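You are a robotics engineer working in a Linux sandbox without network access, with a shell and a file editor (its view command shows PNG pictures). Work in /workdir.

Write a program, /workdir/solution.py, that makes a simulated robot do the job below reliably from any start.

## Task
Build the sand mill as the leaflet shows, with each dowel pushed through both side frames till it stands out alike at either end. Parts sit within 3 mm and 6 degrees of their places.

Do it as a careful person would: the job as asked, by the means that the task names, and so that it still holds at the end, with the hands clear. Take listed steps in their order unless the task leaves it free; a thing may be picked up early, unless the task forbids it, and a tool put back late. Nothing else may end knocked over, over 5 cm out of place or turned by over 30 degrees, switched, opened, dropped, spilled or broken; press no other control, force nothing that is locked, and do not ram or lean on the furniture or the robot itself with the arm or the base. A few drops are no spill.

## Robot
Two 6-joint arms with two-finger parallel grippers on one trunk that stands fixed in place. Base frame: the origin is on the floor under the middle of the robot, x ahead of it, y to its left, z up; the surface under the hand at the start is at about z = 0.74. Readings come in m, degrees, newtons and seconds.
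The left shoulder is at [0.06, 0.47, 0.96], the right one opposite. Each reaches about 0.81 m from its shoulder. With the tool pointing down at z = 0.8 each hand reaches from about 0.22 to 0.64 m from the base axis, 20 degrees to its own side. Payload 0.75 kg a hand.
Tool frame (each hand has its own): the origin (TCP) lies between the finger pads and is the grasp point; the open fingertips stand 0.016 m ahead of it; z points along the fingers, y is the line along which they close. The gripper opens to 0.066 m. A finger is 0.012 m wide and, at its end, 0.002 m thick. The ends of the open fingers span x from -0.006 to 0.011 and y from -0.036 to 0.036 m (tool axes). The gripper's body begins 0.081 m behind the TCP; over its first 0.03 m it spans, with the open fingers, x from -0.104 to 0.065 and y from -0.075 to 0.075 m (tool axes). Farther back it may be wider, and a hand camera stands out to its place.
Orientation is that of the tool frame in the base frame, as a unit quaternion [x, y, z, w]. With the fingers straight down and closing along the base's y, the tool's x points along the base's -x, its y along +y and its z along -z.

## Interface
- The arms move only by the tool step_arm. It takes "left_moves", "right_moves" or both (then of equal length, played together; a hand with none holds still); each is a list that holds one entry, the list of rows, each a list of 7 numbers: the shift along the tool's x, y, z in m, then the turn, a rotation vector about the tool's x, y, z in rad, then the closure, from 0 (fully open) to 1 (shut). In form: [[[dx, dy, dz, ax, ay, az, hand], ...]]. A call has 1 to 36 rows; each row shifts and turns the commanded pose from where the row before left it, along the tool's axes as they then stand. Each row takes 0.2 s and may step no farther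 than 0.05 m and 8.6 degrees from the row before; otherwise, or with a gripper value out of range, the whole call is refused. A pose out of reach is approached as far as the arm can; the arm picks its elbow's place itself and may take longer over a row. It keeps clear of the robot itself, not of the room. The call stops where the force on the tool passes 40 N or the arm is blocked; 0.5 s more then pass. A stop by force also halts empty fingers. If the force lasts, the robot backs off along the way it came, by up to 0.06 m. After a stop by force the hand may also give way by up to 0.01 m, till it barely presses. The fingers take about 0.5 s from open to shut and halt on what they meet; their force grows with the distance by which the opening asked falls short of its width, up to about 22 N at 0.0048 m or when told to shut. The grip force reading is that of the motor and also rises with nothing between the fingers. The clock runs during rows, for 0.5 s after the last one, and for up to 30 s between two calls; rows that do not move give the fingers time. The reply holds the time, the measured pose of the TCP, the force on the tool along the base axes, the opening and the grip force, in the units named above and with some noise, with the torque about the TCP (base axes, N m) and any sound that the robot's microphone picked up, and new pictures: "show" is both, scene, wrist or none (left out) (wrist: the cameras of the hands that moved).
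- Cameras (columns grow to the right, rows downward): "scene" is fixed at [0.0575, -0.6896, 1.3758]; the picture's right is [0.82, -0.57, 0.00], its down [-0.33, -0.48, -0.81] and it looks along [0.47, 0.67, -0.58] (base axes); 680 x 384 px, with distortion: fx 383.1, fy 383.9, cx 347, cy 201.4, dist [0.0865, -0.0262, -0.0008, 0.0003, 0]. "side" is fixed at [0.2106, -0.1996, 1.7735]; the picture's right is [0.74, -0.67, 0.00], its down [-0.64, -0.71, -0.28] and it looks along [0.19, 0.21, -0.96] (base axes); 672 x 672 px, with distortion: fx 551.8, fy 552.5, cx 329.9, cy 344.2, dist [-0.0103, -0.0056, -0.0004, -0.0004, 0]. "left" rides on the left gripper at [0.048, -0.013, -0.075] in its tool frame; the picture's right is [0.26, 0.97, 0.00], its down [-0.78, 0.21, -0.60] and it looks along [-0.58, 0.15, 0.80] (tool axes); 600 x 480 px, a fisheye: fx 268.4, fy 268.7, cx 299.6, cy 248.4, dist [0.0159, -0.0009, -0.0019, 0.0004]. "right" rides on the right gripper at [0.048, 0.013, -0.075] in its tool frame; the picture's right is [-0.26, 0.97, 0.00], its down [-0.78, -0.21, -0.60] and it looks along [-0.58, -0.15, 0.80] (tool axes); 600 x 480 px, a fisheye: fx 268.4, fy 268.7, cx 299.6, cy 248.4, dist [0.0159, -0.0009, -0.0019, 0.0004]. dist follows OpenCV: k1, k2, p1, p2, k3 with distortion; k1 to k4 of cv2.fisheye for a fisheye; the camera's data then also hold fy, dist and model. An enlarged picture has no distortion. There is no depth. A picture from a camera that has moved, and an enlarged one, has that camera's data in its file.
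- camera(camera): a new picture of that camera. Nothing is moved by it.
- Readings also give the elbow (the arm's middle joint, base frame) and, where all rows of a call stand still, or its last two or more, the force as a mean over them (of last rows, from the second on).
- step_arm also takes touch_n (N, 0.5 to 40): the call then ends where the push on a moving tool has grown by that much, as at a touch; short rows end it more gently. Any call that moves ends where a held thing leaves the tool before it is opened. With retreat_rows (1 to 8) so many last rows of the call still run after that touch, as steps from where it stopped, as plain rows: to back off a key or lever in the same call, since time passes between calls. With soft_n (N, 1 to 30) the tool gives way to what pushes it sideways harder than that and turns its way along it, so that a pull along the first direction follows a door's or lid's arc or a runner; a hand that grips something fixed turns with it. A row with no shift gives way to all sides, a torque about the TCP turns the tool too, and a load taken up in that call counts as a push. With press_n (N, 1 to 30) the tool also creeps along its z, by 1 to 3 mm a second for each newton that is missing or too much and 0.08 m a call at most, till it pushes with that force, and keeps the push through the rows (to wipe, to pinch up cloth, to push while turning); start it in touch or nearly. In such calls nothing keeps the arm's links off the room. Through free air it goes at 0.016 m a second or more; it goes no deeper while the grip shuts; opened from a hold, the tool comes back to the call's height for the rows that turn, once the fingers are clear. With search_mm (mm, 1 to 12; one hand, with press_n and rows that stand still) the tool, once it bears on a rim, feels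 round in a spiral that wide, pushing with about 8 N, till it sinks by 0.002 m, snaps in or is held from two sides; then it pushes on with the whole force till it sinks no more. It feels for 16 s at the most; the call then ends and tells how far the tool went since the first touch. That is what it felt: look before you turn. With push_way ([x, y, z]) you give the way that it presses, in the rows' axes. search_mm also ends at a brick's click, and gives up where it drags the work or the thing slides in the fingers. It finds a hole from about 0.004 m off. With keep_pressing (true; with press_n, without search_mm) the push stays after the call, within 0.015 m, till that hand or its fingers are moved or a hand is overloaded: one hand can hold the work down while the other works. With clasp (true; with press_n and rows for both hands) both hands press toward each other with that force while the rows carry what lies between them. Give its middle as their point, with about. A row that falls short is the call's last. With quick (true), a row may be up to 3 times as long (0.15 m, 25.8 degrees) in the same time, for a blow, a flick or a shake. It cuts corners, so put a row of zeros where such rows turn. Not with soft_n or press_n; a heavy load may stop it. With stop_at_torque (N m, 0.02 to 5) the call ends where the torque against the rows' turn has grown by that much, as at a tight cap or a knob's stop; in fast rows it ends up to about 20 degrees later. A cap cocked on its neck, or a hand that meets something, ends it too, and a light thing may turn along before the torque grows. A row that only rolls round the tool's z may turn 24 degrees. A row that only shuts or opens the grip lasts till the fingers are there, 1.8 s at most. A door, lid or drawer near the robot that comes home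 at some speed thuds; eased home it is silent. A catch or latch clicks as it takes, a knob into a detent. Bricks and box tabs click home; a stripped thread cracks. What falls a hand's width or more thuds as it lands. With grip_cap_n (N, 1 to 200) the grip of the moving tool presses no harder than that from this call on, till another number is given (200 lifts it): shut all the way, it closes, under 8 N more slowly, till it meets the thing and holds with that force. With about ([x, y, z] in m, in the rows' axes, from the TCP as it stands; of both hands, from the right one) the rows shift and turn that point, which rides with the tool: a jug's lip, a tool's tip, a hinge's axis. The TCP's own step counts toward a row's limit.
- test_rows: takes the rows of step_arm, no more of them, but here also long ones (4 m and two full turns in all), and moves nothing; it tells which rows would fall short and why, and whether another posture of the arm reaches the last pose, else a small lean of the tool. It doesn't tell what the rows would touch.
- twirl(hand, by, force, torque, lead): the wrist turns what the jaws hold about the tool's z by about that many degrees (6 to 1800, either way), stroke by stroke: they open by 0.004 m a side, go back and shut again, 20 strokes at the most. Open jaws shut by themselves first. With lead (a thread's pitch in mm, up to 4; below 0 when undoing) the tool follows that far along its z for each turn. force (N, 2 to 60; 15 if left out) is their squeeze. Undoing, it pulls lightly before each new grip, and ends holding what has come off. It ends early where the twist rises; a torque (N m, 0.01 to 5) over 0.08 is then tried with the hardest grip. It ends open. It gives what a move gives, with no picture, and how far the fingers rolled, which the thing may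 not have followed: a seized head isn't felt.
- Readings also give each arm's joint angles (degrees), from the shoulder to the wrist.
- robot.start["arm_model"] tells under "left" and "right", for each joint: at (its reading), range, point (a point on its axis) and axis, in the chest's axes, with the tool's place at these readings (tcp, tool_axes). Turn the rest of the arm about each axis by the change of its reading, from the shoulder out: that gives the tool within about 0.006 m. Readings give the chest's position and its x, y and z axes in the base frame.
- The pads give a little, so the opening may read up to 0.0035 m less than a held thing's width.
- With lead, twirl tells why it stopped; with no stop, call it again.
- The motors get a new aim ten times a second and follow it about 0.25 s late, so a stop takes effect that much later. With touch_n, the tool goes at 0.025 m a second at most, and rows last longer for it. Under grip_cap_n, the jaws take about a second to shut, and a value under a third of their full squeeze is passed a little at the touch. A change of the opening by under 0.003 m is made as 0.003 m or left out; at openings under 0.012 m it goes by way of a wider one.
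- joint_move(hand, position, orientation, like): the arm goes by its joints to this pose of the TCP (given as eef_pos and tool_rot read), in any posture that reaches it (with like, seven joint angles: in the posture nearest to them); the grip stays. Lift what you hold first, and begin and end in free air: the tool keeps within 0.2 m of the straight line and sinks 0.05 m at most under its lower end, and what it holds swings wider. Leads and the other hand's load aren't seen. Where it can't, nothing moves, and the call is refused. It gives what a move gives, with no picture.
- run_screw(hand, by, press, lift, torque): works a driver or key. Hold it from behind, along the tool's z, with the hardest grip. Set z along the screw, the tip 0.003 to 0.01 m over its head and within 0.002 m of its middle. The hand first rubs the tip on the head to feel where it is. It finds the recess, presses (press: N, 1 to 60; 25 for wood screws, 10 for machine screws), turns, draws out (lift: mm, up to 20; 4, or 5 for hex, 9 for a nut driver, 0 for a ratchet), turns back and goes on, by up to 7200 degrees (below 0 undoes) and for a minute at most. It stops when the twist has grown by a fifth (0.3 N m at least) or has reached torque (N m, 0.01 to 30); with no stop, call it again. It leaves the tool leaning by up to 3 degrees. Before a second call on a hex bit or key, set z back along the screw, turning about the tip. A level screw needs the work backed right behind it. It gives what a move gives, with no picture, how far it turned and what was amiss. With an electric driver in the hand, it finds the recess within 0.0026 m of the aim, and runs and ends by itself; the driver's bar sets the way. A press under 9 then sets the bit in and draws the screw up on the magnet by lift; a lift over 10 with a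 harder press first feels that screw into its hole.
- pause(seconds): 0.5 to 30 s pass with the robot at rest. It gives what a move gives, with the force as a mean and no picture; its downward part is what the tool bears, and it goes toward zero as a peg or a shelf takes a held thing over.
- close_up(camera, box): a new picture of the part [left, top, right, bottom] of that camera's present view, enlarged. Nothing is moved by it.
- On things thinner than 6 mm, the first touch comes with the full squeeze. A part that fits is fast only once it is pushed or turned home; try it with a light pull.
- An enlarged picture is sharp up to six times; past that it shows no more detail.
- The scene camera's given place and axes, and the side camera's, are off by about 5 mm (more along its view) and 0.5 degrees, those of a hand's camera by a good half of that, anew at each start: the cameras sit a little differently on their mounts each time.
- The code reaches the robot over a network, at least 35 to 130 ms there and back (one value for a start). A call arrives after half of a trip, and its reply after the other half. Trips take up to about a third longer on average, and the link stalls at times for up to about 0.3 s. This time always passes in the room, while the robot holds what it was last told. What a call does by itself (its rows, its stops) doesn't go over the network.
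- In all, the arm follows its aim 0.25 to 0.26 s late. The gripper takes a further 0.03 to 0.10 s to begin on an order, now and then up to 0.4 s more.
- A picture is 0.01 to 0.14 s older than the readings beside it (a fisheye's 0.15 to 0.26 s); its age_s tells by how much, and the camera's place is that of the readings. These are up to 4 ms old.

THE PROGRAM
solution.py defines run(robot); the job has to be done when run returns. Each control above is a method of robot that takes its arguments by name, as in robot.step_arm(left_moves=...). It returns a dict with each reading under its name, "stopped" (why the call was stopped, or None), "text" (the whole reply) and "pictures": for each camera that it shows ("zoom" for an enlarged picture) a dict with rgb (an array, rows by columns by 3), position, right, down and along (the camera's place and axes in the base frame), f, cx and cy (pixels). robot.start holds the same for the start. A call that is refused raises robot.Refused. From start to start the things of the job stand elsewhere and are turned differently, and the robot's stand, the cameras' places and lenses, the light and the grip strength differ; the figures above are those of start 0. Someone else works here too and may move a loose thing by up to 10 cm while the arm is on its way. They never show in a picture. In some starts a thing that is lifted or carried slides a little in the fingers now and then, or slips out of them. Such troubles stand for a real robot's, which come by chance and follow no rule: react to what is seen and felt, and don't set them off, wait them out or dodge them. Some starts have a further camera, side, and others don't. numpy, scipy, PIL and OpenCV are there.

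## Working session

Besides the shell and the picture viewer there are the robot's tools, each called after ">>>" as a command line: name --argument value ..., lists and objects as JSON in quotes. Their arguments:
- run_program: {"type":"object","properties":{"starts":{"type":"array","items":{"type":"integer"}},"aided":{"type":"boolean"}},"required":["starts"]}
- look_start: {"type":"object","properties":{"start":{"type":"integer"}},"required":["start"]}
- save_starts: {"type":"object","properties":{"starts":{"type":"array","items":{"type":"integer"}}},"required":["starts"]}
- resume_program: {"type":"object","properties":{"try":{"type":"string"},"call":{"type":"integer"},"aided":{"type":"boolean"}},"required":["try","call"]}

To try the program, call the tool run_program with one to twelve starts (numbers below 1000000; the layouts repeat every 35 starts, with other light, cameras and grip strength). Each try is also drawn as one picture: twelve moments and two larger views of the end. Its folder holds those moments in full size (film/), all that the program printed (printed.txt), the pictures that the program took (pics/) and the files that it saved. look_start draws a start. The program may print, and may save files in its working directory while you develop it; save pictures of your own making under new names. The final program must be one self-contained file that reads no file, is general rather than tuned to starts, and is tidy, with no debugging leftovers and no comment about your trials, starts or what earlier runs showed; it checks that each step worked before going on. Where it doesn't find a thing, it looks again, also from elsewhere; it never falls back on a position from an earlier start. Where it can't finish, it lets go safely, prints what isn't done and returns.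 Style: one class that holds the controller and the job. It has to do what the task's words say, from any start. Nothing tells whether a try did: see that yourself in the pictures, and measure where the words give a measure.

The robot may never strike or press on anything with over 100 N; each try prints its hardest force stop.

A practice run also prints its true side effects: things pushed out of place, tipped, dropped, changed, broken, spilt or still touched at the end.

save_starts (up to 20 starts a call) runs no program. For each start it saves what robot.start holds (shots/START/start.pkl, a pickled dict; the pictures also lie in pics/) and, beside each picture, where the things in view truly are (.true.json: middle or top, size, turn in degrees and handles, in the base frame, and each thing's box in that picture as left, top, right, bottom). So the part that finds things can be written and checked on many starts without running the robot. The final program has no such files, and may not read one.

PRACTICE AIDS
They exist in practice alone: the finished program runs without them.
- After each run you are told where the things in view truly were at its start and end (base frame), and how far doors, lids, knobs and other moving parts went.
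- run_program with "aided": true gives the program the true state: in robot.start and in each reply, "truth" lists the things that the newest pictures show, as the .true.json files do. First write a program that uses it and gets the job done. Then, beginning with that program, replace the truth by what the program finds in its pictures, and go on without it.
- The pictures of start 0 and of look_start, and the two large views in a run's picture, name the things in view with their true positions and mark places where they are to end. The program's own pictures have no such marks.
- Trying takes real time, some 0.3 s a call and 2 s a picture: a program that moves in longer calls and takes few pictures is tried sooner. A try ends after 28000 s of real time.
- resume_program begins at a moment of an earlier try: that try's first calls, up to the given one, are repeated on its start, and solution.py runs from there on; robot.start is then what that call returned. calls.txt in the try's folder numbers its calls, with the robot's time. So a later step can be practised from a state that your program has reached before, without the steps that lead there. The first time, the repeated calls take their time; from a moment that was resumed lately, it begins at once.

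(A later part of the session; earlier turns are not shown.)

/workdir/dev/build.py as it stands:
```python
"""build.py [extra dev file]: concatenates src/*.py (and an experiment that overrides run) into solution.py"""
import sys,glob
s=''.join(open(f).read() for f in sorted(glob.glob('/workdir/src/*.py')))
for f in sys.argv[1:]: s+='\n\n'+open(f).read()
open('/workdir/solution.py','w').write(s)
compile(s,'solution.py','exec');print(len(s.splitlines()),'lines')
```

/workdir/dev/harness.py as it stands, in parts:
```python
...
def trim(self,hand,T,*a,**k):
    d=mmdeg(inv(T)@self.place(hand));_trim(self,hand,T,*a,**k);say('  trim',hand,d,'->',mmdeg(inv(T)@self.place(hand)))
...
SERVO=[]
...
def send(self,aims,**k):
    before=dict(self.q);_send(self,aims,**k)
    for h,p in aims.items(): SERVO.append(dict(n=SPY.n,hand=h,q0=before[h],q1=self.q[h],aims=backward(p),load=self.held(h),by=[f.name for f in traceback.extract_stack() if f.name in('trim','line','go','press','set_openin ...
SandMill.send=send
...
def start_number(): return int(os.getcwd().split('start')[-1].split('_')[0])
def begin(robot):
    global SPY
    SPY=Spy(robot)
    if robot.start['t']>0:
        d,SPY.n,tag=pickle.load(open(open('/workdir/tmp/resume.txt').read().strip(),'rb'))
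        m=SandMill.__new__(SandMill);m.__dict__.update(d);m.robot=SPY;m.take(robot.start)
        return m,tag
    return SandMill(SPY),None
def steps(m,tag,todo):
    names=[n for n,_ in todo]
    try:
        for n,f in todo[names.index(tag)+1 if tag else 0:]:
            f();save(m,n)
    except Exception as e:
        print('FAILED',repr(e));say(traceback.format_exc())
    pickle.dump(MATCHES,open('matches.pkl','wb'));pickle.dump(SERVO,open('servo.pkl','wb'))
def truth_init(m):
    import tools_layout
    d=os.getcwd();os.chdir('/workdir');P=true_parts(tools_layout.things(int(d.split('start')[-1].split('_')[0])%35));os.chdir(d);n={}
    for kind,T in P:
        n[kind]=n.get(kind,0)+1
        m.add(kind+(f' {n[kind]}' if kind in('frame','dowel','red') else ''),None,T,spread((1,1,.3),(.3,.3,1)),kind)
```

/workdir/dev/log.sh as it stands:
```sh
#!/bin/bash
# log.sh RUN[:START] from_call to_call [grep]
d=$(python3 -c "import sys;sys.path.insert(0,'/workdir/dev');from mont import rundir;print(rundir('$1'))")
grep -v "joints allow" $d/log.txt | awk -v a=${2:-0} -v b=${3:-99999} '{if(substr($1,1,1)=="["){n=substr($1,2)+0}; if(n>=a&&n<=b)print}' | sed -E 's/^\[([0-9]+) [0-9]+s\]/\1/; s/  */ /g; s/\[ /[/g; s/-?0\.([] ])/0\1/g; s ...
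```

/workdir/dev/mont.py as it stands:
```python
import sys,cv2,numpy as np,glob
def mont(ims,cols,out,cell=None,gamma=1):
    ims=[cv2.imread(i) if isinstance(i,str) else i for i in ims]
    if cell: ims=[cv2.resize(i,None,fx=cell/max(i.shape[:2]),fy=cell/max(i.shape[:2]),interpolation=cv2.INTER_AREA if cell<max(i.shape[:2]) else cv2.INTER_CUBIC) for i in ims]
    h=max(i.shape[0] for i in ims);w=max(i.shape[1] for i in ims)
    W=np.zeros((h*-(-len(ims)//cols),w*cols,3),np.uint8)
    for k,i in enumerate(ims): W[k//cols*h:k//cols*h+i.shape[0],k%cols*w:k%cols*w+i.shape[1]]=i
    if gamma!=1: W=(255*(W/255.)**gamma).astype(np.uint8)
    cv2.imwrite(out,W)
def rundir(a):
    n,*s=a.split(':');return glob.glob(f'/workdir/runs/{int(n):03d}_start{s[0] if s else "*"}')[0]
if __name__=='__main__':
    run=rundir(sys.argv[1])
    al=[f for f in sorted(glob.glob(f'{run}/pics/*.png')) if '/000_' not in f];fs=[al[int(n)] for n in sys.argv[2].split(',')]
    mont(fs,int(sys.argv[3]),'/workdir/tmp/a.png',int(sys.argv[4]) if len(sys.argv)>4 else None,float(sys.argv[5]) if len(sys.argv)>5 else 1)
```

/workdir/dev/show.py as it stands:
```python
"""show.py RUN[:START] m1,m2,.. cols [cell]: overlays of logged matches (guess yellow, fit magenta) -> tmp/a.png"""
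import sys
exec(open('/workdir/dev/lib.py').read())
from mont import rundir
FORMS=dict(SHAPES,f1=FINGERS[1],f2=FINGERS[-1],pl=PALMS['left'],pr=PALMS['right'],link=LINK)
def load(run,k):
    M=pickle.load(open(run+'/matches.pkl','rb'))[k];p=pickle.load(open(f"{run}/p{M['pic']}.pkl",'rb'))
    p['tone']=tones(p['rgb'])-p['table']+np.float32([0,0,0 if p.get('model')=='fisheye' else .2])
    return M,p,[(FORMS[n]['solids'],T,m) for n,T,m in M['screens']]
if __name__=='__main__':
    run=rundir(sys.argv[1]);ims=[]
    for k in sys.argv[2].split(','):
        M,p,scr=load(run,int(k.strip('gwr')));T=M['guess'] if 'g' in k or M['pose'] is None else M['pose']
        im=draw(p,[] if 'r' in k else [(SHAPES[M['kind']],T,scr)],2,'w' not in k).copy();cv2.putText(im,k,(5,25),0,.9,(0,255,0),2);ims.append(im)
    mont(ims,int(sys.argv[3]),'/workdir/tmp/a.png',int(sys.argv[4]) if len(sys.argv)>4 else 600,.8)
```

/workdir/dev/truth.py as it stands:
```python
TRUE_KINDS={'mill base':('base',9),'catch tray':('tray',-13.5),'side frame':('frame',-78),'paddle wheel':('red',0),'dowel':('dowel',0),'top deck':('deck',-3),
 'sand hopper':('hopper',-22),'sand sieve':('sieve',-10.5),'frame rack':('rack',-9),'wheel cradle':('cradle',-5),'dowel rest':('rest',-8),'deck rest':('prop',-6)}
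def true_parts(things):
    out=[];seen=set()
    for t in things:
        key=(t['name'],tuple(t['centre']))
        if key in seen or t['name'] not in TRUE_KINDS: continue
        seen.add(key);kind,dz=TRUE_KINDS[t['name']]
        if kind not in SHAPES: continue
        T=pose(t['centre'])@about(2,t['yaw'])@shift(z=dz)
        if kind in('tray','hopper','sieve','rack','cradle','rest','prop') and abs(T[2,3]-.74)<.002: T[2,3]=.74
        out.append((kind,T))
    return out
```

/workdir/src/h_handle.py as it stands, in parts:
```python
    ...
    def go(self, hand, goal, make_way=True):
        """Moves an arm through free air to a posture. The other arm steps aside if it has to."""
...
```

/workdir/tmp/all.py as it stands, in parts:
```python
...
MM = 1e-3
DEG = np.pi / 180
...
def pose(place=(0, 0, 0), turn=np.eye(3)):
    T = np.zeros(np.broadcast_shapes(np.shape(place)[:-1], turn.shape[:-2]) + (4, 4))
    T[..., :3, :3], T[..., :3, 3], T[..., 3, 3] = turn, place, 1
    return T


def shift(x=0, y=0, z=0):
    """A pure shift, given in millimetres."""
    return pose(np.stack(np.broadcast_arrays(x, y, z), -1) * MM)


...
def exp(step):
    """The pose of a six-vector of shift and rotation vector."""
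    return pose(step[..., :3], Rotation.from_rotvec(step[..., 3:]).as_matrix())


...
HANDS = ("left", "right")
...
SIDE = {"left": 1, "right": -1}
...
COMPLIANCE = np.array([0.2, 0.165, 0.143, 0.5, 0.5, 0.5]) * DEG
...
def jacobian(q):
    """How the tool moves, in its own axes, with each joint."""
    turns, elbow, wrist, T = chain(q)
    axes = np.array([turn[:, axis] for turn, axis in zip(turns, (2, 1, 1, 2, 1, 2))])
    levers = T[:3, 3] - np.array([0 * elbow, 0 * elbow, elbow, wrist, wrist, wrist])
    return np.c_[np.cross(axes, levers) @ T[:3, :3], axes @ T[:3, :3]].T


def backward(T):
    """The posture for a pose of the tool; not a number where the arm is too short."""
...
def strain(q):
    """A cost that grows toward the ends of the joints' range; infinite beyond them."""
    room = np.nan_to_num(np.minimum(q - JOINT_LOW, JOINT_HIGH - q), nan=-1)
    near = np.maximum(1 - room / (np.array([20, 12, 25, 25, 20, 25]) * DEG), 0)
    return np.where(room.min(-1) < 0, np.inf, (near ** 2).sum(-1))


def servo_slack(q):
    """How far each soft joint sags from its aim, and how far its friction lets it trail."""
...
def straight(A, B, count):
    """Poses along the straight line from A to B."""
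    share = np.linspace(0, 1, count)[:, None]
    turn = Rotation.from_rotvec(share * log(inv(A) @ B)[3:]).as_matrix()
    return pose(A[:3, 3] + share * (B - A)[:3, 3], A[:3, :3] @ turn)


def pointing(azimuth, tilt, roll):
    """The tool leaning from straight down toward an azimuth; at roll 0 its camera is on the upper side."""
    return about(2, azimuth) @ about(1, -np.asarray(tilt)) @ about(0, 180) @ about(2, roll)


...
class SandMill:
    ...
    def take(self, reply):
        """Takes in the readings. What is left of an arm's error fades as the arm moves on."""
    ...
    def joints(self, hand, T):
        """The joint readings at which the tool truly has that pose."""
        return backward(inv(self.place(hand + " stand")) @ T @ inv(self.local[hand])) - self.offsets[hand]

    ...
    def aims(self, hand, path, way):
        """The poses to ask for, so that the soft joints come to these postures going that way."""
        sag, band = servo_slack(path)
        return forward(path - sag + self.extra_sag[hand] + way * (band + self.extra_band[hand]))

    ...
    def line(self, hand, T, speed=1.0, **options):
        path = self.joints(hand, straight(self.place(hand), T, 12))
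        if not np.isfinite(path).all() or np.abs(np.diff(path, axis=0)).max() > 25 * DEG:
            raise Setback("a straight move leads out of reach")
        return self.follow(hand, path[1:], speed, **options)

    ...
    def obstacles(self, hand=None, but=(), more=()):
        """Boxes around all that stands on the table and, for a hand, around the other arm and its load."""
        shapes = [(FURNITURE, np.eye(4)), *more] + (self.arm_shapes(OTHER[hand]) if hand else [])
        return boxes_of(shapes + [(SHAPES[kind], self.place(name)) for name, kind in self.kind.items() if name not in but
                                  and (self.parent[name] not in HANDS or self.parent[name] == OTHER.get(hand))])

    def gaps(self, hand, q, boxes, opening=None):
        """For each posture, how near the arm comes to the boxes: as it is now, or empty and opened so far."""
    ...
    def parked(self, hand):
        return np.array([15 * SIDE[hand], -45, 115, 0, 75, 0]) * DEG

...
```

```bash
cd /workdir; dev/log.sh 17 | head -20; python3 dev/show.py 17 0w,2w,3gw,3 2 600
```

```text
95 seat frame 2 11 ['base'] base
95 fetch frame 2
95 pick left frame 2 0
95 grip left frame 2 0
99 m0 p1 l frame 2 0.78 n257 s5 [-2.2 -1.4 -0.4 0.3 -0.1 1. ]
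102 m1 p2 l frame 2 0.82 n247 s1 [0 -0.4 0.1 0 -0.1 0 ]
103 trim left [-0.8 1.3 -20.3 -0.1 0 0.1] -> [-0.3 2.5 1.1 -0.1 -0.1 -0.4]
104 -> left tcp [557.99 275.57 859.46] open 5.3 F [4.9, -1.6, -0.2] grip 26.2
105 check_hold left 2 4
106 m2 p3 l frame 2: False 0.83 n126 s30 [-1.2 3.5 -12. 1.3 0.9 -1. ]
106 Traceback (most recent call last):
 File "<string>", line 71, in steps
 File "solution.py", line 1498, in <lambda>
 ('f2',lambda:m.seat('frame 2',B(shift(y=25)),11,['base'],'base')),
 ~~~~~~^^^^^^^^^^^^^^^^^^^^^^^^^^^^^^^^^^^^^^^^^^^^^
 File "<string>", line 25, in g
 File "solution.py", line 1375, in seat
 hand = self.fetch(name, self.worth(name, target()[None], away))
 File "<string>", line 25, in g
 File "solution.py", line 1313, in fetchTraceback (most recent call last):
  File "/workdir/dev/show.py", line 13, in <module>
    M,p,scr=load(run,int(k.strip('gwr')));T=M['guess'] if 'g' in k or M['pose'] is None else M['pose']
            ~~~~^^^^^^^^^^^^^^^^^^^^^^^^^
  File "/workdir/dev/show.py", line 7, in load
    M=pickle.load(open(run+'/matches.pkl','rb'))[k];p=pickle.load(open(f"{run}/p{M['pic']}.pkl",'rb'))
      ~~~~~~~~~~~~~~~~~~~~~~~~~~~~~~~~~~~~~~~~~~^^^
IndexError: list index out of range
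```

View /workdir/tmp/a.png

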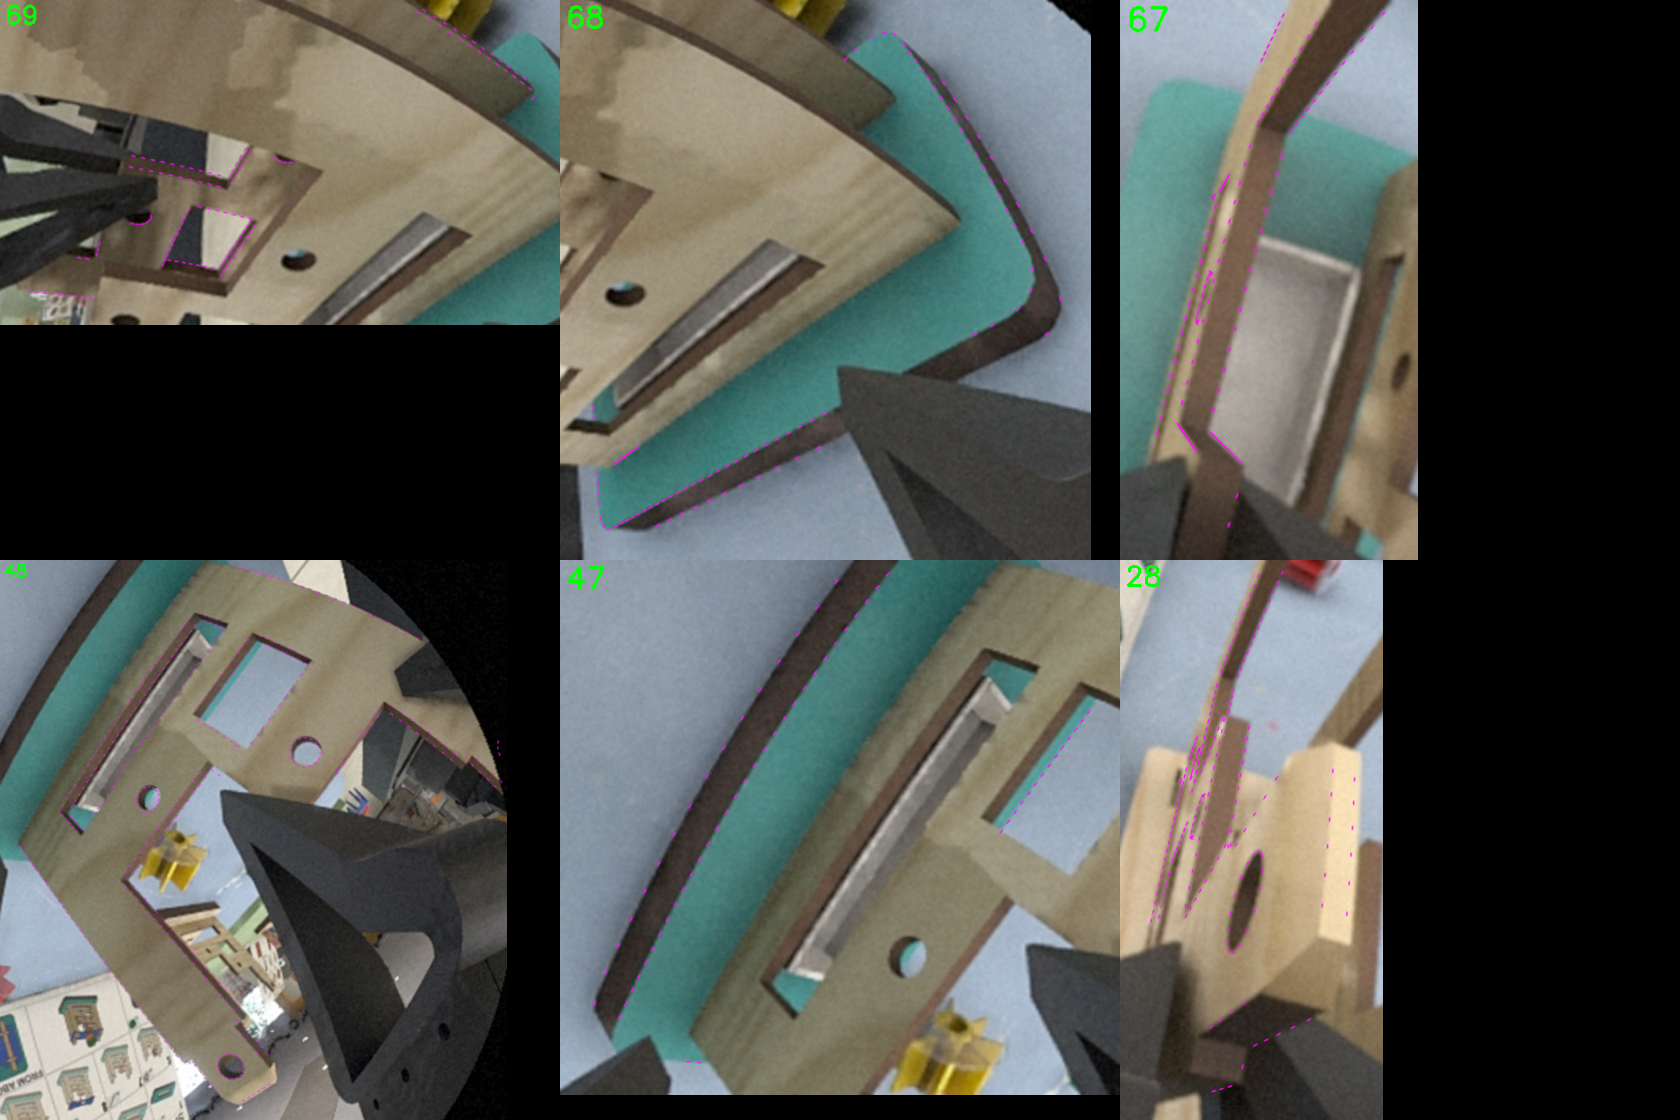

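```bash
cd /workdir; cat > dev/x_servo.py <<'EOF'
exec(open('/workdir/dev/harness.py').read())
def run(robot):
    m,tag=begin(robot);R=np.random.default_rng(start_number())
    def work():
        truth_init(m)
        for h in HANDS: m.go(h,m.parked(h))
        for h in HANDS:
            k=0
            while k<14:
                T=pose((R.uniform(.25,.65),R.uniform(-.05,.45)*SIDE[h],R.uniform(.97,1.02)))@pointing(R.uniform(-90,30)*SIDE[h],R.uniform(0,55),R.uniform(-180,180))
                q=m.joints(h,T@shift(z=[0,-60]))
                if not strain(q).max()<.6 or m.gaps(h,q,m.obstacles(h)).min()<.025: continue
                k+=1;m.go(h,q[1]);m.line(h,T@shift(z=-20),.5);m.trim(h,T)
                for _ in range(3): m.trim(h,T@exp(R.normal(0,1,6)*np.r_[[.0015]*3,[.006]*3]))
                m.line(h,shift(z=15)@T,.1)
            m.go(h,m.parked(h))
    steps(m,tag,[('w',work)])
EOF
python3 dev/build.py dev/x_servo.py
```

```text
1494 lines
```

>>> run_program --starts '[3,8]' --aided true

```text
start 3: the program ran to its end; ended at 460 s after 209 calls; force stops 0; side effects: none; picture: runs/018_start3/film.png
truly, at the start (base frame, m): mill base middle [0.363, -0.075, 0.749], turned -1.0 degrees; catch tray middle [0.322, 0.147, 0.753], turned 10.0 degrees; side frame middle [0.616, 0.26, 0.836], turned -89.0 degrees; side frame middle [0.562, 0.259, 0.836], turned -89.0 degrees; paddle wheel middle [0.442, 0.037, 0.768], turned -67.0 degrees; paddle wheel middle [0.568, -0.096, 0.768], turned 69.0 degrees; dowel middle [0.269, -0.219, 0.755], turned -75.0 degrees; dowel middle [0.28, -0.261, 0.755], turned -75.0 degrees; dowel middle [0.292, -0.304, 0.755], turned -75.0 degrees; dowel middle [0.303, -0.346, 0.755], turned -75.0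 degrees; top deck middle [0.524, -0.309, 0.755], turned -69.0 degrees; sand hopper middle [0.364, 0.425, 0.762], turned -180.0 degrees; sand sieve middle [0.441, 0.375, 0.75], turned -111.0 degrees; dowel rest middle [0.286, -0.282, 0.748], turned -75.0 degrees; wheel cradle middle [0.405, -0.27, 0.745], turned -90.0 degrees; frame rack middle [0.589, 0.26, 0.749], turned -89.0 degrees
truly, at the end (base frame, m): mill base middle [0.363, -0.075, 0.749], turned -1.0 degrees; catch tray middle [0.322, 0.147, 0.753], turned 10.0 degrees; side frame middle [0.616, 0.26, 0.836], turned -89.0 degrees; side frame middle [0.562, 0.259, 0.836], turned -89.0 degrees; paddle wheel middle [0.442, 0.037, 0.768], turned -67.0 degrees; paddle wheel middle [0.568, -0.096, 0.768], turned 69.0 degrees; dowel middle [0.269, -0.219, 0.755], turned -75.0 degrees; dowel middle [0.28, -0.261, 0.755], turned -75.0 degrees; dowel middle [0.292, -0.304, 0.755], turned -75.0 degrees; dowel middle [0.303, -0.346, 0.755], turned -75.0 degrees; top deck middle [0.524, -0.309, 0.755], turned -69.0 degrees; sand hopper middle [0.364, 0.425, 0.762], turned -180.0 degrees; sand sieve middle [0.441, 0.375, 0.75], turned -111.0 degrees
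saved w call 209 t 460.3

start 8: the program ran to its end; ended at 437 s after 207 calls; force stops 0; side effects: none; picture: runs/018_start8/film.png
truly, at the start (base frame, m): mill base middle [0.416, 0.056, 0.749], turned 137.0 degrees; catch tray middle [0.62, 0.07, 0.753], turned -5.0 degrees; side frame middle [0.567, 0.285, 0.836], turned -90.0 degrees; side frame middle [0.513, 0.285, 0.836], turned -90.0 degrees; paddle wheel middle [0.528, -0.335, 0.768], turned -73.0 degrees; paddle wheel middle [0.521, -0.138, 0.768], turned -39.0 degrees; dowel middle [0.339, -0.229, 0.755], turned -82.0 degrees; dowel middle [0.345, -0.273, 0.755], turned -82.0 degrees; dowel middle [0.352, -0.316, 0.755], turned -82.0 degrees; dowel middle [0.358, -0.36, 0.755], turned -82.0 degrees; top deck middle [0.616, -0.286, 0.755], turned -91.0 degrees; sand hopper middle [0.748, 0.259, 0.762], turned -22.0 degrees; sand sieve middle [0.434, 0.235, 0.75], turned -18.0 degrees; wheel cradle middle [0.455, -0.27, 0.745], turned -90.0 degrees; dowel rest middle [0.348, -0.294, 0.748], turned -82.0 degrees; deck rest middle [0.616, -0.286, 0.746], turned -91.0 degrees
truly, at the end (base frame, m): mill base middle [0.416, 0.056, 0.749], turned 137.0 degrees; catch tray middle [0.62, 0.07, 0.753], turned -5.0 degrees; side frame middle [0.567, 0.285, 0.836], turned -90.0 degrees; side frame middle [0.513, 0.285, 0.836], turned -90.0 degrees; paddle wheel middle [0.528, -0.335, 0.768], turned -73.0 degrees; paddle wheel middle [0.521, -0.138, 0.768], turned -39.0 degrees; dowel middle [0.339, -0.229, 0.755], turned -82.0 degrees; dowel middle [0.345, -0.273, 0.755], turned -82.0 degrees; dowel middle [0.352, -0.316, 0.755], turned -82.0 degrees; dowel middle [0.358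, -0.36, 0.755], turned -82.0 degrees; top deck middle [0.616, -0.286, 0.755], turned -91.0 degrees; sand hopper middle [0.748, 0.259, 0.762], turned -22.0 degrees; sand sieve middle [0.434, 0.235, 0.75], turned -18.0 degrees
saved w call 207 t 436.6
```

```bash
cd /workdir; cat > tmp/v1.py <<'EOF'
exec(open('/workdir/dev/lib.py').read())
np.set_printoptions(precision=3,suppress=True,linewidth=200)
for s in(3,8):
  D=pickle.load(open(f'runs/018_start{s}/servo.pkl','rb'))
  for h in HANDS:
    E=[d for d in D if d['hand']==h and d['by'] in('line','trim')]
    q0=np.array([d['q0'] for d in E]);q1=np.array([d['q1'] for d in E]);a=np.array([d['aims'][-1] for d in E]);mv=(q1-q0)/DEG;tr=(a-q1)/DEG
    sag,band=servo_slack(q1);tq=sag/COMPLIANCE
    print(s,h,len(E))
    for j in range(6):
        k=np.abs(mv[:,j])>.1;w=np.sign(mv[k,j]);t=tq[k,j]
        A=np.c_[w*0+1,t,w,w*np.abs(t),w*np.tanh(np.abs(mv[k,j]))];c=np.linalg.lstsq(A,tr[k,j],rcond=1e-3)[0];r=tr[k,j]-A@c
        r0=tr[k,j]+sag[k,j]/DEG-w*band[k,j]/DEG
        print('  j',j,k.sum(),'c',c,'res %.3f'%r.std(),'present %.3f'%np.sqrt(np.mean(r0**2)),'tq %.1f..%.1f'%(t.min(),t.max()),'stuck',(np.abs(mv[:,j])<.05).sum())
EOF
python3 tmp/v1.py
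```

```text
3 left 84
  j 0 71 c [-0.026  0.     0.203  0.    -0.068] res 0.113 present 0.121 tq 0.0..0.0 stuck 11
  j 1 73 c [-0.131 -0.151  0.225  0.056  0.153] res 0.231 present 0.273 tq 0.9..8.5 stuck 8
  j 2 72 c [-1.383  0.292  0.35   0.009 -0.003] res 0.283 present 0.337 tq 3.4..3.8 stuck 4
  j 3 77 c [ 0.022 -0.497  0.178  0.568 -0.296] res 0.257 present 0.278 tq -0.3..0.4 stuck 4
  j 4 80 c [ 0.005 -0.566  0.201  0.309 -0.003] res 0.251 present 0.264 tq 0.0..0.5 stuck 3
  j 5 75 c [-0.098  0.     0.236  0.    -0.162] res 0.300 present 0.318 tq 0.0..0.0 stuck 7
3 right 84
  j 0 71 c [-0.063  0.     0.198  0.    -0.043] res 0.127 present 0.146 tq 0.0..0.0 stuck 9
  j 1 77 c [-0.058 -0.153  0.134  0.081  0.103] res 0.148 present 0.173 tq 1.6..7.9 stuck 7
  j 2 82 c [ 0.548 -0.299  0.267  0.045 -0.033] res 0.264 present 0.266 tq 3.2..3.7 stuck 2
  j 3 73 c [ 0.005 -0.687  0.048  0.297 -0.048] res 0.269 present 0.284 tq -0.4..0.5 stuck 7
  j 4 81 c [-0.064  0.316  0.232 -0.197 -0.024] res 0.210 present 0.240 tq -0.1..0.4 stuck 0
  j 5 71 c [-0.056 -0.     0.121  0.     0.007] res 0.314 present 0.320 tq 0.0..0.0 stuck 8
8 left 84
  j 0 65 c [-0.005  0.     0.08   0.     0.156] res 0.147 present 0.155 tq 0.0..0.0 stuck 16
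  j 1 73 c [-0.036 -0.163  0.032  0.117 -0.005] res 0.153 present 0.156 tq 1.5..7.6 stuck 7
  j 2 77 c [ 0.637 -0.343  0.317  0.026 -0.048] res 0.240 present 0.254 tq 3.1..3.7 stuck 5
  j 3 72 c [ 0.021 -0.414  0.219  0.399 -0.445] res 0.331 present 0.366 tq -0.5..0.4 stuck 5
  j 4 79 c [-0.018 -0.081  0.126  0.093  0.083] res 0.197 present 0.212 tq -0.2..0.4 stuck 3
  j 5 68 c [-0.012  0.     0.292  0.    -0.42 ] res 0.400 present 0.422 tq 0.0..0.0 stuck 11
8 right 84
  j 0 71 c [0.066 0.    0.096 0.    0.005] res 0.140 present 0.159 tq 0.0..0.0 stuck 9
  j 1 71 c [-0.242 -0.129  0.138  0.083  0.09 ] res 0.292 present 0.309 tq 3.6..8.6 stuck 10
  j 2 80 c [-0.332 -0.005 -1.366  0.552 -0.268] res 0.323 present 0.373 tq 3.4..3.8 stuck 2
  j 3 65 c [-0.088 -0.317  0.074 -0.901  0.406] res 0.284 present 0.324 tq -0.3..0.3 stuck 9
  j 4 82 c [-0.038 -0.438  0.381 -0.335 -0.099] res 0.259 present 0.265 tq 0.1..0.4 stuck 0
  j 5 74 c [ 0.098 -0.     0.145  0.    -0.01 ] res 0.365 present 0.379 tq 0.0..0.0 stuck 6
```

```bash
cd /workdir; cat > tmp/v2.py <<'EOF'
exec(open('/workdir/dev/lib.py').read())
np.set_printoptions(precision=2,suppress=True,linewidth=200)
D=pickle.load(open(f'runs/018_start8/servo.pkl','rb'))
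E=[d for d in D if d['hand']=='right']
for d in E[8:50]:
    a=d['aims'][-1];sag,band=servo_slack(d['q1']);mv=(d['q1']-d['q0'])/DEG
    r=(a-d['q1']+sag)/DEG
    print(d['by'][:2],len(d['aims']),'mv',' '.join(f'{x:5.1f}' for x in np.clip(mv,-9,9)),' tr',' '.join(f'{x:5.2f}' for x in r),'band %.2f %.2f'%tuple(band[1:3]/DEG),'q4 %.0f'%(d['q1'][4]/DEG))
EOF
python3 tmp/v2.py
```

```text
go 21 mv  -6.0  -3.0   5.9   9.0  -6.8   9.0  tr -0.06 -0.60  0.47  0.19 -0.18  0.48 band 0.61 0.45 q4 39
go 21 mv  -5.6  -2.9   5.8   9.0  -6.8   9.0  tr -0.20 -0.56  0.30 -0.08  0.00  0.37 band 0.57 0.45 q4 32
li 6 mv   1.4   6.6  -2.6   1.2  -4.3  -0.8  tr  0.11  0.52  0.10  0.37 -0.39 -0.70 band 0.64 0.44 q4 28
tr 5 mv   0.7   3.4  -1.3   0.5  -2.1  -0.4  tr -0.02  0.54  0.03  0.80 -0.33 -1.07 band 0.67 0.43 q4 26
tr 5 mv  -0.8   0.0   0.8   3.0  -0.5  -3.4  tr -0.27  0.47  0.54  0.36 -0.07 -0.68 band 0.67 0.43 q4 25
tr 6 mv   1.3   0.0  -0.5  -4.8  -0.5   5.8  tr  0.22  0.66 -0.72 -1.36  0.29  1.31 band 0.67 0.43 q4 25
tr 5 mv  -1.0  -0.0  -0.2   3.4   1.1  -4.6  tr -0.06  0.18 -0.51 -0.21  0.43  0.14 band 0.67 0.43 q4 26
li 9 mv   0.3  -1.2  -1.4  -2.8   2.4   3.3  tr  0.23 -0.69 -0.56 -1.05  0.33  1.01 band 0.67 0.44 q4 28
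go 17 mv   9.0   9.0  -9.0   1.0   9.0  -9.0  tr  0.27  1.88 -2.04  0.09  1.08  0.05 band 0.97 0.42 q4 90
li 6 mv   1.8   1.7   4.1  -0.6  -5.7  -0.8  tr  0.20  0.90  0.46 -0.27 -0.28 -0.17 band 0.99 0.43 q4 85
tr 5 mv   0.9   1.3   1.2   0.2  -2.2  -0.3  tr  0.16  0.49  0.98  0.15 -0.89 -0.15 band 1.00 0.43 q4 82
tr 3 mv   0.3   0.0  -0.6   0.1  -0.6   0.2  tr  0.07  0.99 -0.63 -0.12  0.26 -0.11 band 1.00 0.44 q4 82
tr 3 mv  -0.4  -1.1   1.9   0.1  -0.7  -0.2  tr -0.25 -0.48  0.09  0.19  0.02 -0.09 band 1.00 0.44 q4 81
tr 3 mv   0.3   0.0  -0.0  -0.9   0.5   0.0  tr  0.00  1.08 -0.68  0.04  0.72 -0.11 band 1.00 0.44 q4 82
li 11 mv  -0.3   1.8  -5.9   0.6   4.2   1.9  tr -0.20  0.74  0.18  0.28 -0.27  0.07 band 1.00 0.43 q4 86
go 12 mv  -7.7  -9.0   9.0  -9.0  -9.0  -9.0  tr -0.15 -0.35  0.27 -0.27 -0.14  0.08 band 0.54 0.44 q4 73
li 6 mv  -0.6   2.5   4.5  -0.1  -7.0   0.5  tr -0.07  0.71  0.23 -0.27 -0.20  0.24 band 0.56 0.43 q4 66
tr 5 mv  -0.4   1.6   2.0  -0.1  -3.5  -0.5  tr  0.06  0.71  0.12 -0.22 -0.21  0.24 band 0.58 0.42 q4 63
tr 3 mv   0.5   0.0  -0.2   0.4  -0.3  -0.0  tr -0.01  0.51 -0.61  0.22 -0.21 -0.16 band 0.58 0.43 q4 62
tr 3 mv   0.0  -0.4   0.8  -0.7  -0.4   0.9  tr  0.18 -0.29  0.03 -0.18  0.02  0.42 band 0.57 0.43 q4 62
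tr 3 mv  -0.3   0.3  -0.9   0.5   1.1  -0.5  tr  0.14  0.76 -0.32  0.00  0.04  0.21 band 0.57 0.43 q4 63
li 9 mv   0.1  -0.3  -2.2   0.1   2.3  -0.6  tr  0.19 -0.43 -0.52 -0.09  0.40  0.31 band 0.58 0.43 q4 65
go 11 mv  -9.0   9.0  -9.0   9.0   5.0   9.0  tr  0.06  0.72 -0.31  0.03  0.37  0.30 band 0.83 0.45 q4 70
li 6 mv   1.1   3.5   1.1  -0.0  -4.7  -0.2  tr  0.41  0.74  0.55 -0.23 -0.29 -0.04 band 0.87 0.45 q4 66
tr 5 mv   0.8   2.0   0.1   0.0  -2.1   0.1  tr  0.18  0.71  0.64 -0.17 -0.39 -0.17 band 0.89 0.45 q4 64
tr 3 mv  -0.0  -0.2   0.7   0.5  -0.6  -0.7  tr  0.21 -0.87  0.76  0.04 -0.46 -0.34 band 0.88 0.45 q4 63
tr 3 mv   0.2  -0.5   0.8  -0.4  -0.6   0.5  tr  0.12 -0.90  0.77 -0.22 -0.43  0.29 band 0.88 0.45 q4 62
tr 3 mv  -0.4   1.0  -1.6   0.7   1.2  -1.1  tr -0.09  0.94 -0.45 -0.15  0.20 -0.08 band 0.89 0.45 q4 64
li 9 mv   0.2  -0.6  -2.5  -1.0   2.5   1.9  tr  0.19 -0.82 -0.18 -0.50  0.17  0.40 band 0.88 0.45 q4 66
go 13 mv   9.0  -9.0   9.0  -9.0   9.0   9.0  tr  0.15 -1.18  1.53 -0.52 -0.41  0.29 band 0.64 0.43 q4 83
li 6 mv  -0.3   0.9   6.5  -0.2  -7.9   0.0  tr -0.07  0.69  0.71 -0.38 -0.34  0.26 band 0.64 0.43 q4 75
tr 5 mv  -0.2   0.9   2.9  -0.1  -3.8   0.2  tr -0.10  0.88  0.17 -0.32 -0.01  0.10 band 0.65 0.42 q4 71
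tr 3 mv  -0.1   0.4  -0.5   0.2   0.1  -0.2  tr -0.20  1.02 -0.86  0.25  0.71 -0.01 band 0.65 0.42 q4 71
tr 3 mv  -0.1  -0.1  -0.3   0.4   0.5  -0.2  tr -0.17 -0.41 -0.47  0.03  0.38 -0.46 band 0.65 0.42 q4 72
tr 3 mv   0.4  -0.2   0.5  -0.8   0.4   1.7  tr -0.03 -0.49  0.18 -0.15  0.29 -0.27 band 0.65 0.42 q4 72
li 9 mv  -0.3  -0.0  -2.7   0.6   2.3  -1.6  tr -0.05 -0.75 -0.32 -0.18  0.20 -0.30 band 0.65 0.42 q4 75
go 15 mv   6.2   6.5  -9.0   8.1  -0.4   9.0  tr  0.27  0.79 -0.31 -0.21 -0.02  0.31 band 0.74 0.44 q4 74
li 6 mv   0.8   2.7   3.3  -0.4  -5.8   0.4  tr -0.15  0.80  0.68 -0.02 -0.31 -0.15 band 0.77 0.44 q4 68
tr 5 mv   0.1   1.8   1.3   0.1  -3.0  -0.4  tr -0.16  0.61  0.66  0.21 -0.17 -0.16 band 0.79 0.44 q4 65
tr 3 mv   0.1  -0.2   0.3   0.1  -0.1   0.0  tr  0.13 -0.94  0.64 -0.24  0.10 -0.08 band 0.79 0.44 q4 65
tr 3 mv  -0.3   0.3  -1.0   0.8   0.4   0.5  tr -0.26  0.65 -0.07  0.25  0.19 -0.07 band 0.79 0.44 q4 66
tr 3 mv   0.3  -1.2   2.3  -0.4  -1.0  -0.6  tr  0.15 -0.76  0.61 -0.21 -0.18 -0.06 band 0.78 0.44 q4 65
```

```bash
cd /workdir; cat > dev/x_servo.py <<'EOF'
exec(open('/workdir/dev/harness.py').read())
def run(robot):
    m,tag=begin(robot);R=np.random.default_rng(5)
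    def work():
        truth_init(m);h='right'
        for g in HANDS: m.go(g,m.parked(g))
        for T in(pose((.42,-.1,1.))@pointing(30,10,150),pose((.58,-.2,1.))@pointing(20,35,0)):
            q=m.joints(h,T);m.go(h,q)
            for mode in('jm','one','slow','jm3'):
                for k in range(16):
                    q0=m.q[h];w=R.choice([-1,1],6);g=q0+w*(.4 if mode!='jm3' else 1.5)*DEG;aim=m.aims(h,g,w)
                    if mode[:2]=='jm':
                        m.take(m.robot.joint_move(hand=h,position=(aim[:3,3]+m.shoulder[h]).tolist(),orientation=Rotation.from_matrix(aim[:3,:3]).as_quat().tolist()));m.aim[h]=aim
                    elif mode=='one': m.send({h:np.array([aim,aim])})
                    else: m.send({h:straight(m.aim[h],aim,9)[1:]})
                    SERVO.append(dict(by=mode,q0=q0,q1=m.q[h],aims=backward(aim)[None],w=w,g=g))
                m.go(h,q)
    steps(m,tag,[('w',work)])
EOF
python3 dev/build.py dev/x_servo.py
cat > tmp/v3.py <<'EOF'
exec(open('/workdir/dev/lib.py').read())
np.set_printoptions(precision=2,suppress=True,linewidth=200)
D=[d for d in pickle.load(open(glob.glob(f'runs/{sys.argv[1]}_*/servo.pkl')[0],'rb')) if 'w' in d]
for k in range(0,len(D),16):
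    E=D[k:k+16];r=np.array([d['g']-d['q1'] for d in E])/DEG;w=np.array([d['w'] for d in E]);b=(r*w).mean(0);s=(r-b*w).mean(0);res=r-b*w-s
    c=np.array([jacobian(d['q1'])@x*DEG for d,x in zip(E,res)])/np.r_[[MM]*3,[DEG]*3]
    print(E[0]['by'],'band',b,'sag',s,'res',res.std(0),'cart',c.std(0))
EOF
```

```text
1495 lines
```

>>> run_program --starts '[3]' --aided true

```text
start 3: the program ran to its end; ended at 30 s after 23 calls; force stops 0; side effects: none; picture: runs/019_start3/film.png
truly, at the start (base frame, m): mill base middle [0.363, -0.075, 0.749], turned -1.0 degrees; catch tray middle [0.322, 0.147, 0.753], turned 10.0 degrees; side frame middle [0.616, 0.26, 0.836], turned -89.0 degrees; side frame middle [0.562, 0.259, 0.836], turned -89.0 degrees; paddle wheel middle [0.442, 0.037, 0.768], turned -67.0 degrees; paddle wheel middle [0.568, -0.096, 0.768], turned 69.0 degrees; dowel middle [0.269, -0.219, 0.755], turned -75.0 degrees; dowel middle [0.28, -0.261, 0.755], turned -75.0 degrees; dowel middle [0.292, -0.304, 0.755], turned -75.0 degrees; dowel middle [0.303, -0.346, 0.755], turned -75.0 degrees; top deck middle [0.524, -0.309, 0.755], turned -69.0 degrees; sand hopper middle [0.364, 0.425, 0.762], turned -180.0 degrees; sand sieve middle [0.441, 0.375, 0.75], turned -111.0 degrees; dowel rest middle [0.286, -0.282, 0.748], turned -75.0 degrees; wheel cradle middle [0.405, -0.27, 0.745], turned -90.0 degrees; frame rack middle [0.589, 0.26, 0.749], turned -89.0 degrees
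truly, at the end (base frame, m): mill base middle [0.363, -0.075, 0.749], turned -1.0 degrees; catch tray middle [0.322, 0.147, 0.753], turned 10.0 degrees; side frame middle [0.616, 0.26, 0.836], turned -89.0 degrees; side frame middle [0.562, 0.259, 0.836], turned -89.0 degrees; paddle wheel middle [0.442, 0.037, 0.768], turned -67.0 degrees; paddle wheel middle [0.568, -0.096, 0.768], turned 69.0 degrees; dowel middle [0.269, -0.219, 0.755], turned -75.0 degrees; dowel middle [0.28, -0.261, 0.755], turned -75.0 degrees; dowel middle [0.292, -0.304, 0.755], turned -75.0 degrees; dowel middle [0.303, -0.346, 0.755], turned -75.0 degrees; top deck middle [0.524, -0.309, 0.755], turned -69.0 degrees; sand hopper middle [0.364, 0.425, 0.762], turned -180.0 degrees; sand sieve middle [0.441, 0.375, 0.75], turned -111.0 degrees; wheel cradle middle [0.405, -0.27, 0.745], turned -90.0 degrees; dowel rest middle [0.286, -0.282, 0.748], turned -75.0 degrees; deck rest middle [0.524, -0.309, 0.746], turned -69.0 degrees
FAILED IndexError('list index out of range')
```

```bash
cd /workdir; python3 tmp/v3.py 019
```

```text
jm band [ 0.02 -0.03 -0.05 -0.02 -0.19 -0.05] sag [-0.02  0.04 -0.01  0.03  0.01 -0.04] res [0.07 0.12 0.24 0.13 0.14 0.07] cart [0.82 0.4  0.71 0.12 0.16 0.08]
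```

```bash
cd /workdir; sed -i "s/if f.name in('trim','line','go','press','set_opening')\]\[0\]/if f.name in('trim','line','go','press','set_opening','send')][0]/" dev/harness.py; python3 dev/build.py dev/x_servo.py
```

```text
1495 lines
```

>>> resume_program --try "019_start3" --call 0 --aided true

```text
refused: call: 1 to 23 in that try
```

```bash
cd /workdir; ls runs | tail -2; python3 tmp/v3.py 020
```

```text
018_start8
019_start3Traceback (most recent call last):
  File "/workdir/tmp/v3.py", line 3, in <module>
    D=[d for d in pickle.load(open(glob.glob(f'runs/{sys.argv[1]}_*/servo.pkl')[0],'rb')) if 'w' in d]
                                   ~~~~~~~~~~~~~~~~~~~~~~~~~~~~~~~~~~~~~~~~~~~~^^^
IndexError: list index out of range
```

>>> run_program --starts '[3]' --aided true

```text
start 3: the program ran to its end; ended at 188 s after 142 calls; force stops 0; side effects: none; picture: runs/020_start3/film.png
truly, at the start (base frame, m): mill base middle [0.363, -0.075, 0.749], turned -1.0 degrees; catch tray middle [0.322, 0.147, 0.753], turned 10.0 degrees; side frame middle [0.616, 0.26, 0.836], turned -89.0 degrees; side frame middle [0.562, 0.259, 0.836], turned -89.0 degrees; paddle wheel middle [0.442, 0.037, 0.768], turned -67.0 degrees; paddle wheel middle [0.568, -0.096, 0.768], turned 69.0 degrees; dowel middle [0.269, -0.219, 0.755], turned -75.0 degrees; dowel middle [0.28, -0.261, 0.755], turned -75.0 degrees; dowel middle [0.292, -0.304, 0.755], turned -75.0 degrees; dowel middle [0.303, -0.346, 0.755], turned -75.0 degrees; top deck middle [0.524, -0.309, 0.755], turned -69.0 degrees; sand hopper middle [0.364, 0.425, 0.762], turned -180.0 degrees; sand sieve middle [0.441, 0.375, 0.75], turned -111.0 degrees; dowel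 rest middle [0.286, -0.282, 0.748], turned -75.0 degrees; wheel cradle middle [0.405, -0.27, 0.745], turned -90.0 degrees; frame rack middle [0.589, 0.26, 0.749], turned -89.0 degrees
truly, at the end (base frame, m): mill base middle [0.363, -0.075, 0.749], turned -1.0 degrees; catch tray middle [0.322, 0.147, 0.753], turned 10.0 degrees; side frame middle [0.616, 0.26, 0.836], turned -89.0 degrees; side frame middle [0.562, 0.259, 0.836], turned -89.0 degrees; paddle wheel middle [0.442, 0.037, 0.768], turned -67.0 degrees; paddle wheel middle [0.568, -0.096, 0.768], turned 69.0 degrees; dowel middle [0.269, -0.219, 0.755], turned -75.0 degrees; dowel middle [0.28, -0.261, 0.755], turned -75.0 degrees; dowel middle [0.292, -0.304, 0.755], turned -75.0 degrees; dowel middle [0.303, -0.346, 0.755], turned -75.0 degrees; top deck middle [0.524, -0.309, 0.755], turned -69.0 degrees; sand hopper middle [0.364, 0.425, 0.762], turned -180.0 degrees; sand sieve middle [0.441, 0.375, 0.75], turned -111.0 degrees; deck rest middle [0.524, -0.309, 0.746], turned -69.0 degrees; wheel cradle middle [0.405, -0.27, 0.745], turned -90.0 degrees; leaflet middle [0.767, 0.06, 0.873], turned -87.0 degrees
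saved w call 142 t 187.6
```

```bash
cd /workdir; python3 tmp/v3.py 020
```

```text
jm band [-0.   -0.   -0.01 -0.04 -0.04 -0.02] sag [-0.   -0.    0.05  0.02  0.   -0.03] res [0.06 0.07 0.14 0.13 0.13 0.08] cart [0.42 0.28 0.67 0.11 0.13 0.08]
one band [-0.01  0.04 -0.3  -0.04 -0.21  0.01] sag [ 0.02 -0.03  0.09 -0.01 -0.06  0.01] res [0.11 0.17 0.28 0.12 0.24 0.13] cart [1.21 0.82 1.27 0.13 0.31 0.1 ]
slow band [-0.02  0.02 -0.09 -0.04 -0.14 -0.04] sag [-0.1   0.09  0.1   0.03 -0.18 -0.08] res [0.1  0.15 0.28 0.14 0.22 0.17] cart [0.55 0.76 1.   0.13 0.13 0.15]
jm3 band [-0.1   0.01  0.1   0.02  0.08  0.05] sag [0.   0.04 0.   0.03 0.01 0.05] res [0.06 0.14 0.22 0.12 0.23 0.13] cart [0.49 0.27 0.79 0.14 0.18 0.12]
jm band [ 0.   -0.06 -0.04 -0.04 -0.01 -0.11] sag [ 0.05  0.08 -0.05 -0.14  0.19  0.12] res [0.06 0.08 0.15 0.18 0.18 0.2 ] cart [0.61 0.34 0.43 0.11 0.14 0.16]
one band [-0.02 -0.06 -0.07 -0.09 -0.05 -0.07] sag [ 0.01  0.03 -0.02 -0.02  0.1   0.01] res [0.08 0.13 0.2  0.2  0.17 0.13] cart [0.61 0.54 0.62 0.13 0.12 0.15]
slow band [ 0.05 -0.1  -0.12 -0.03 -0.06  0.06] sag [-0.08 -0.14  0.22  0.08 -0.02 -0.  ] res [0.06 0.15 0.25 0.19 0.26 0.17] cart [0.72 0.4  0.66 0.11 0.2  0.15]
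jm3 band [-0.14 -0.01  0.13  0.14 -0.02  0.08] sag [-0.02  0.08 -0.02  0.06  0.21 -0.05] res [0.09 0.09 0.21 0.28 0.24 0.28] cart [0.96 0.66 0.59 0.14 0.22 0.14]
```

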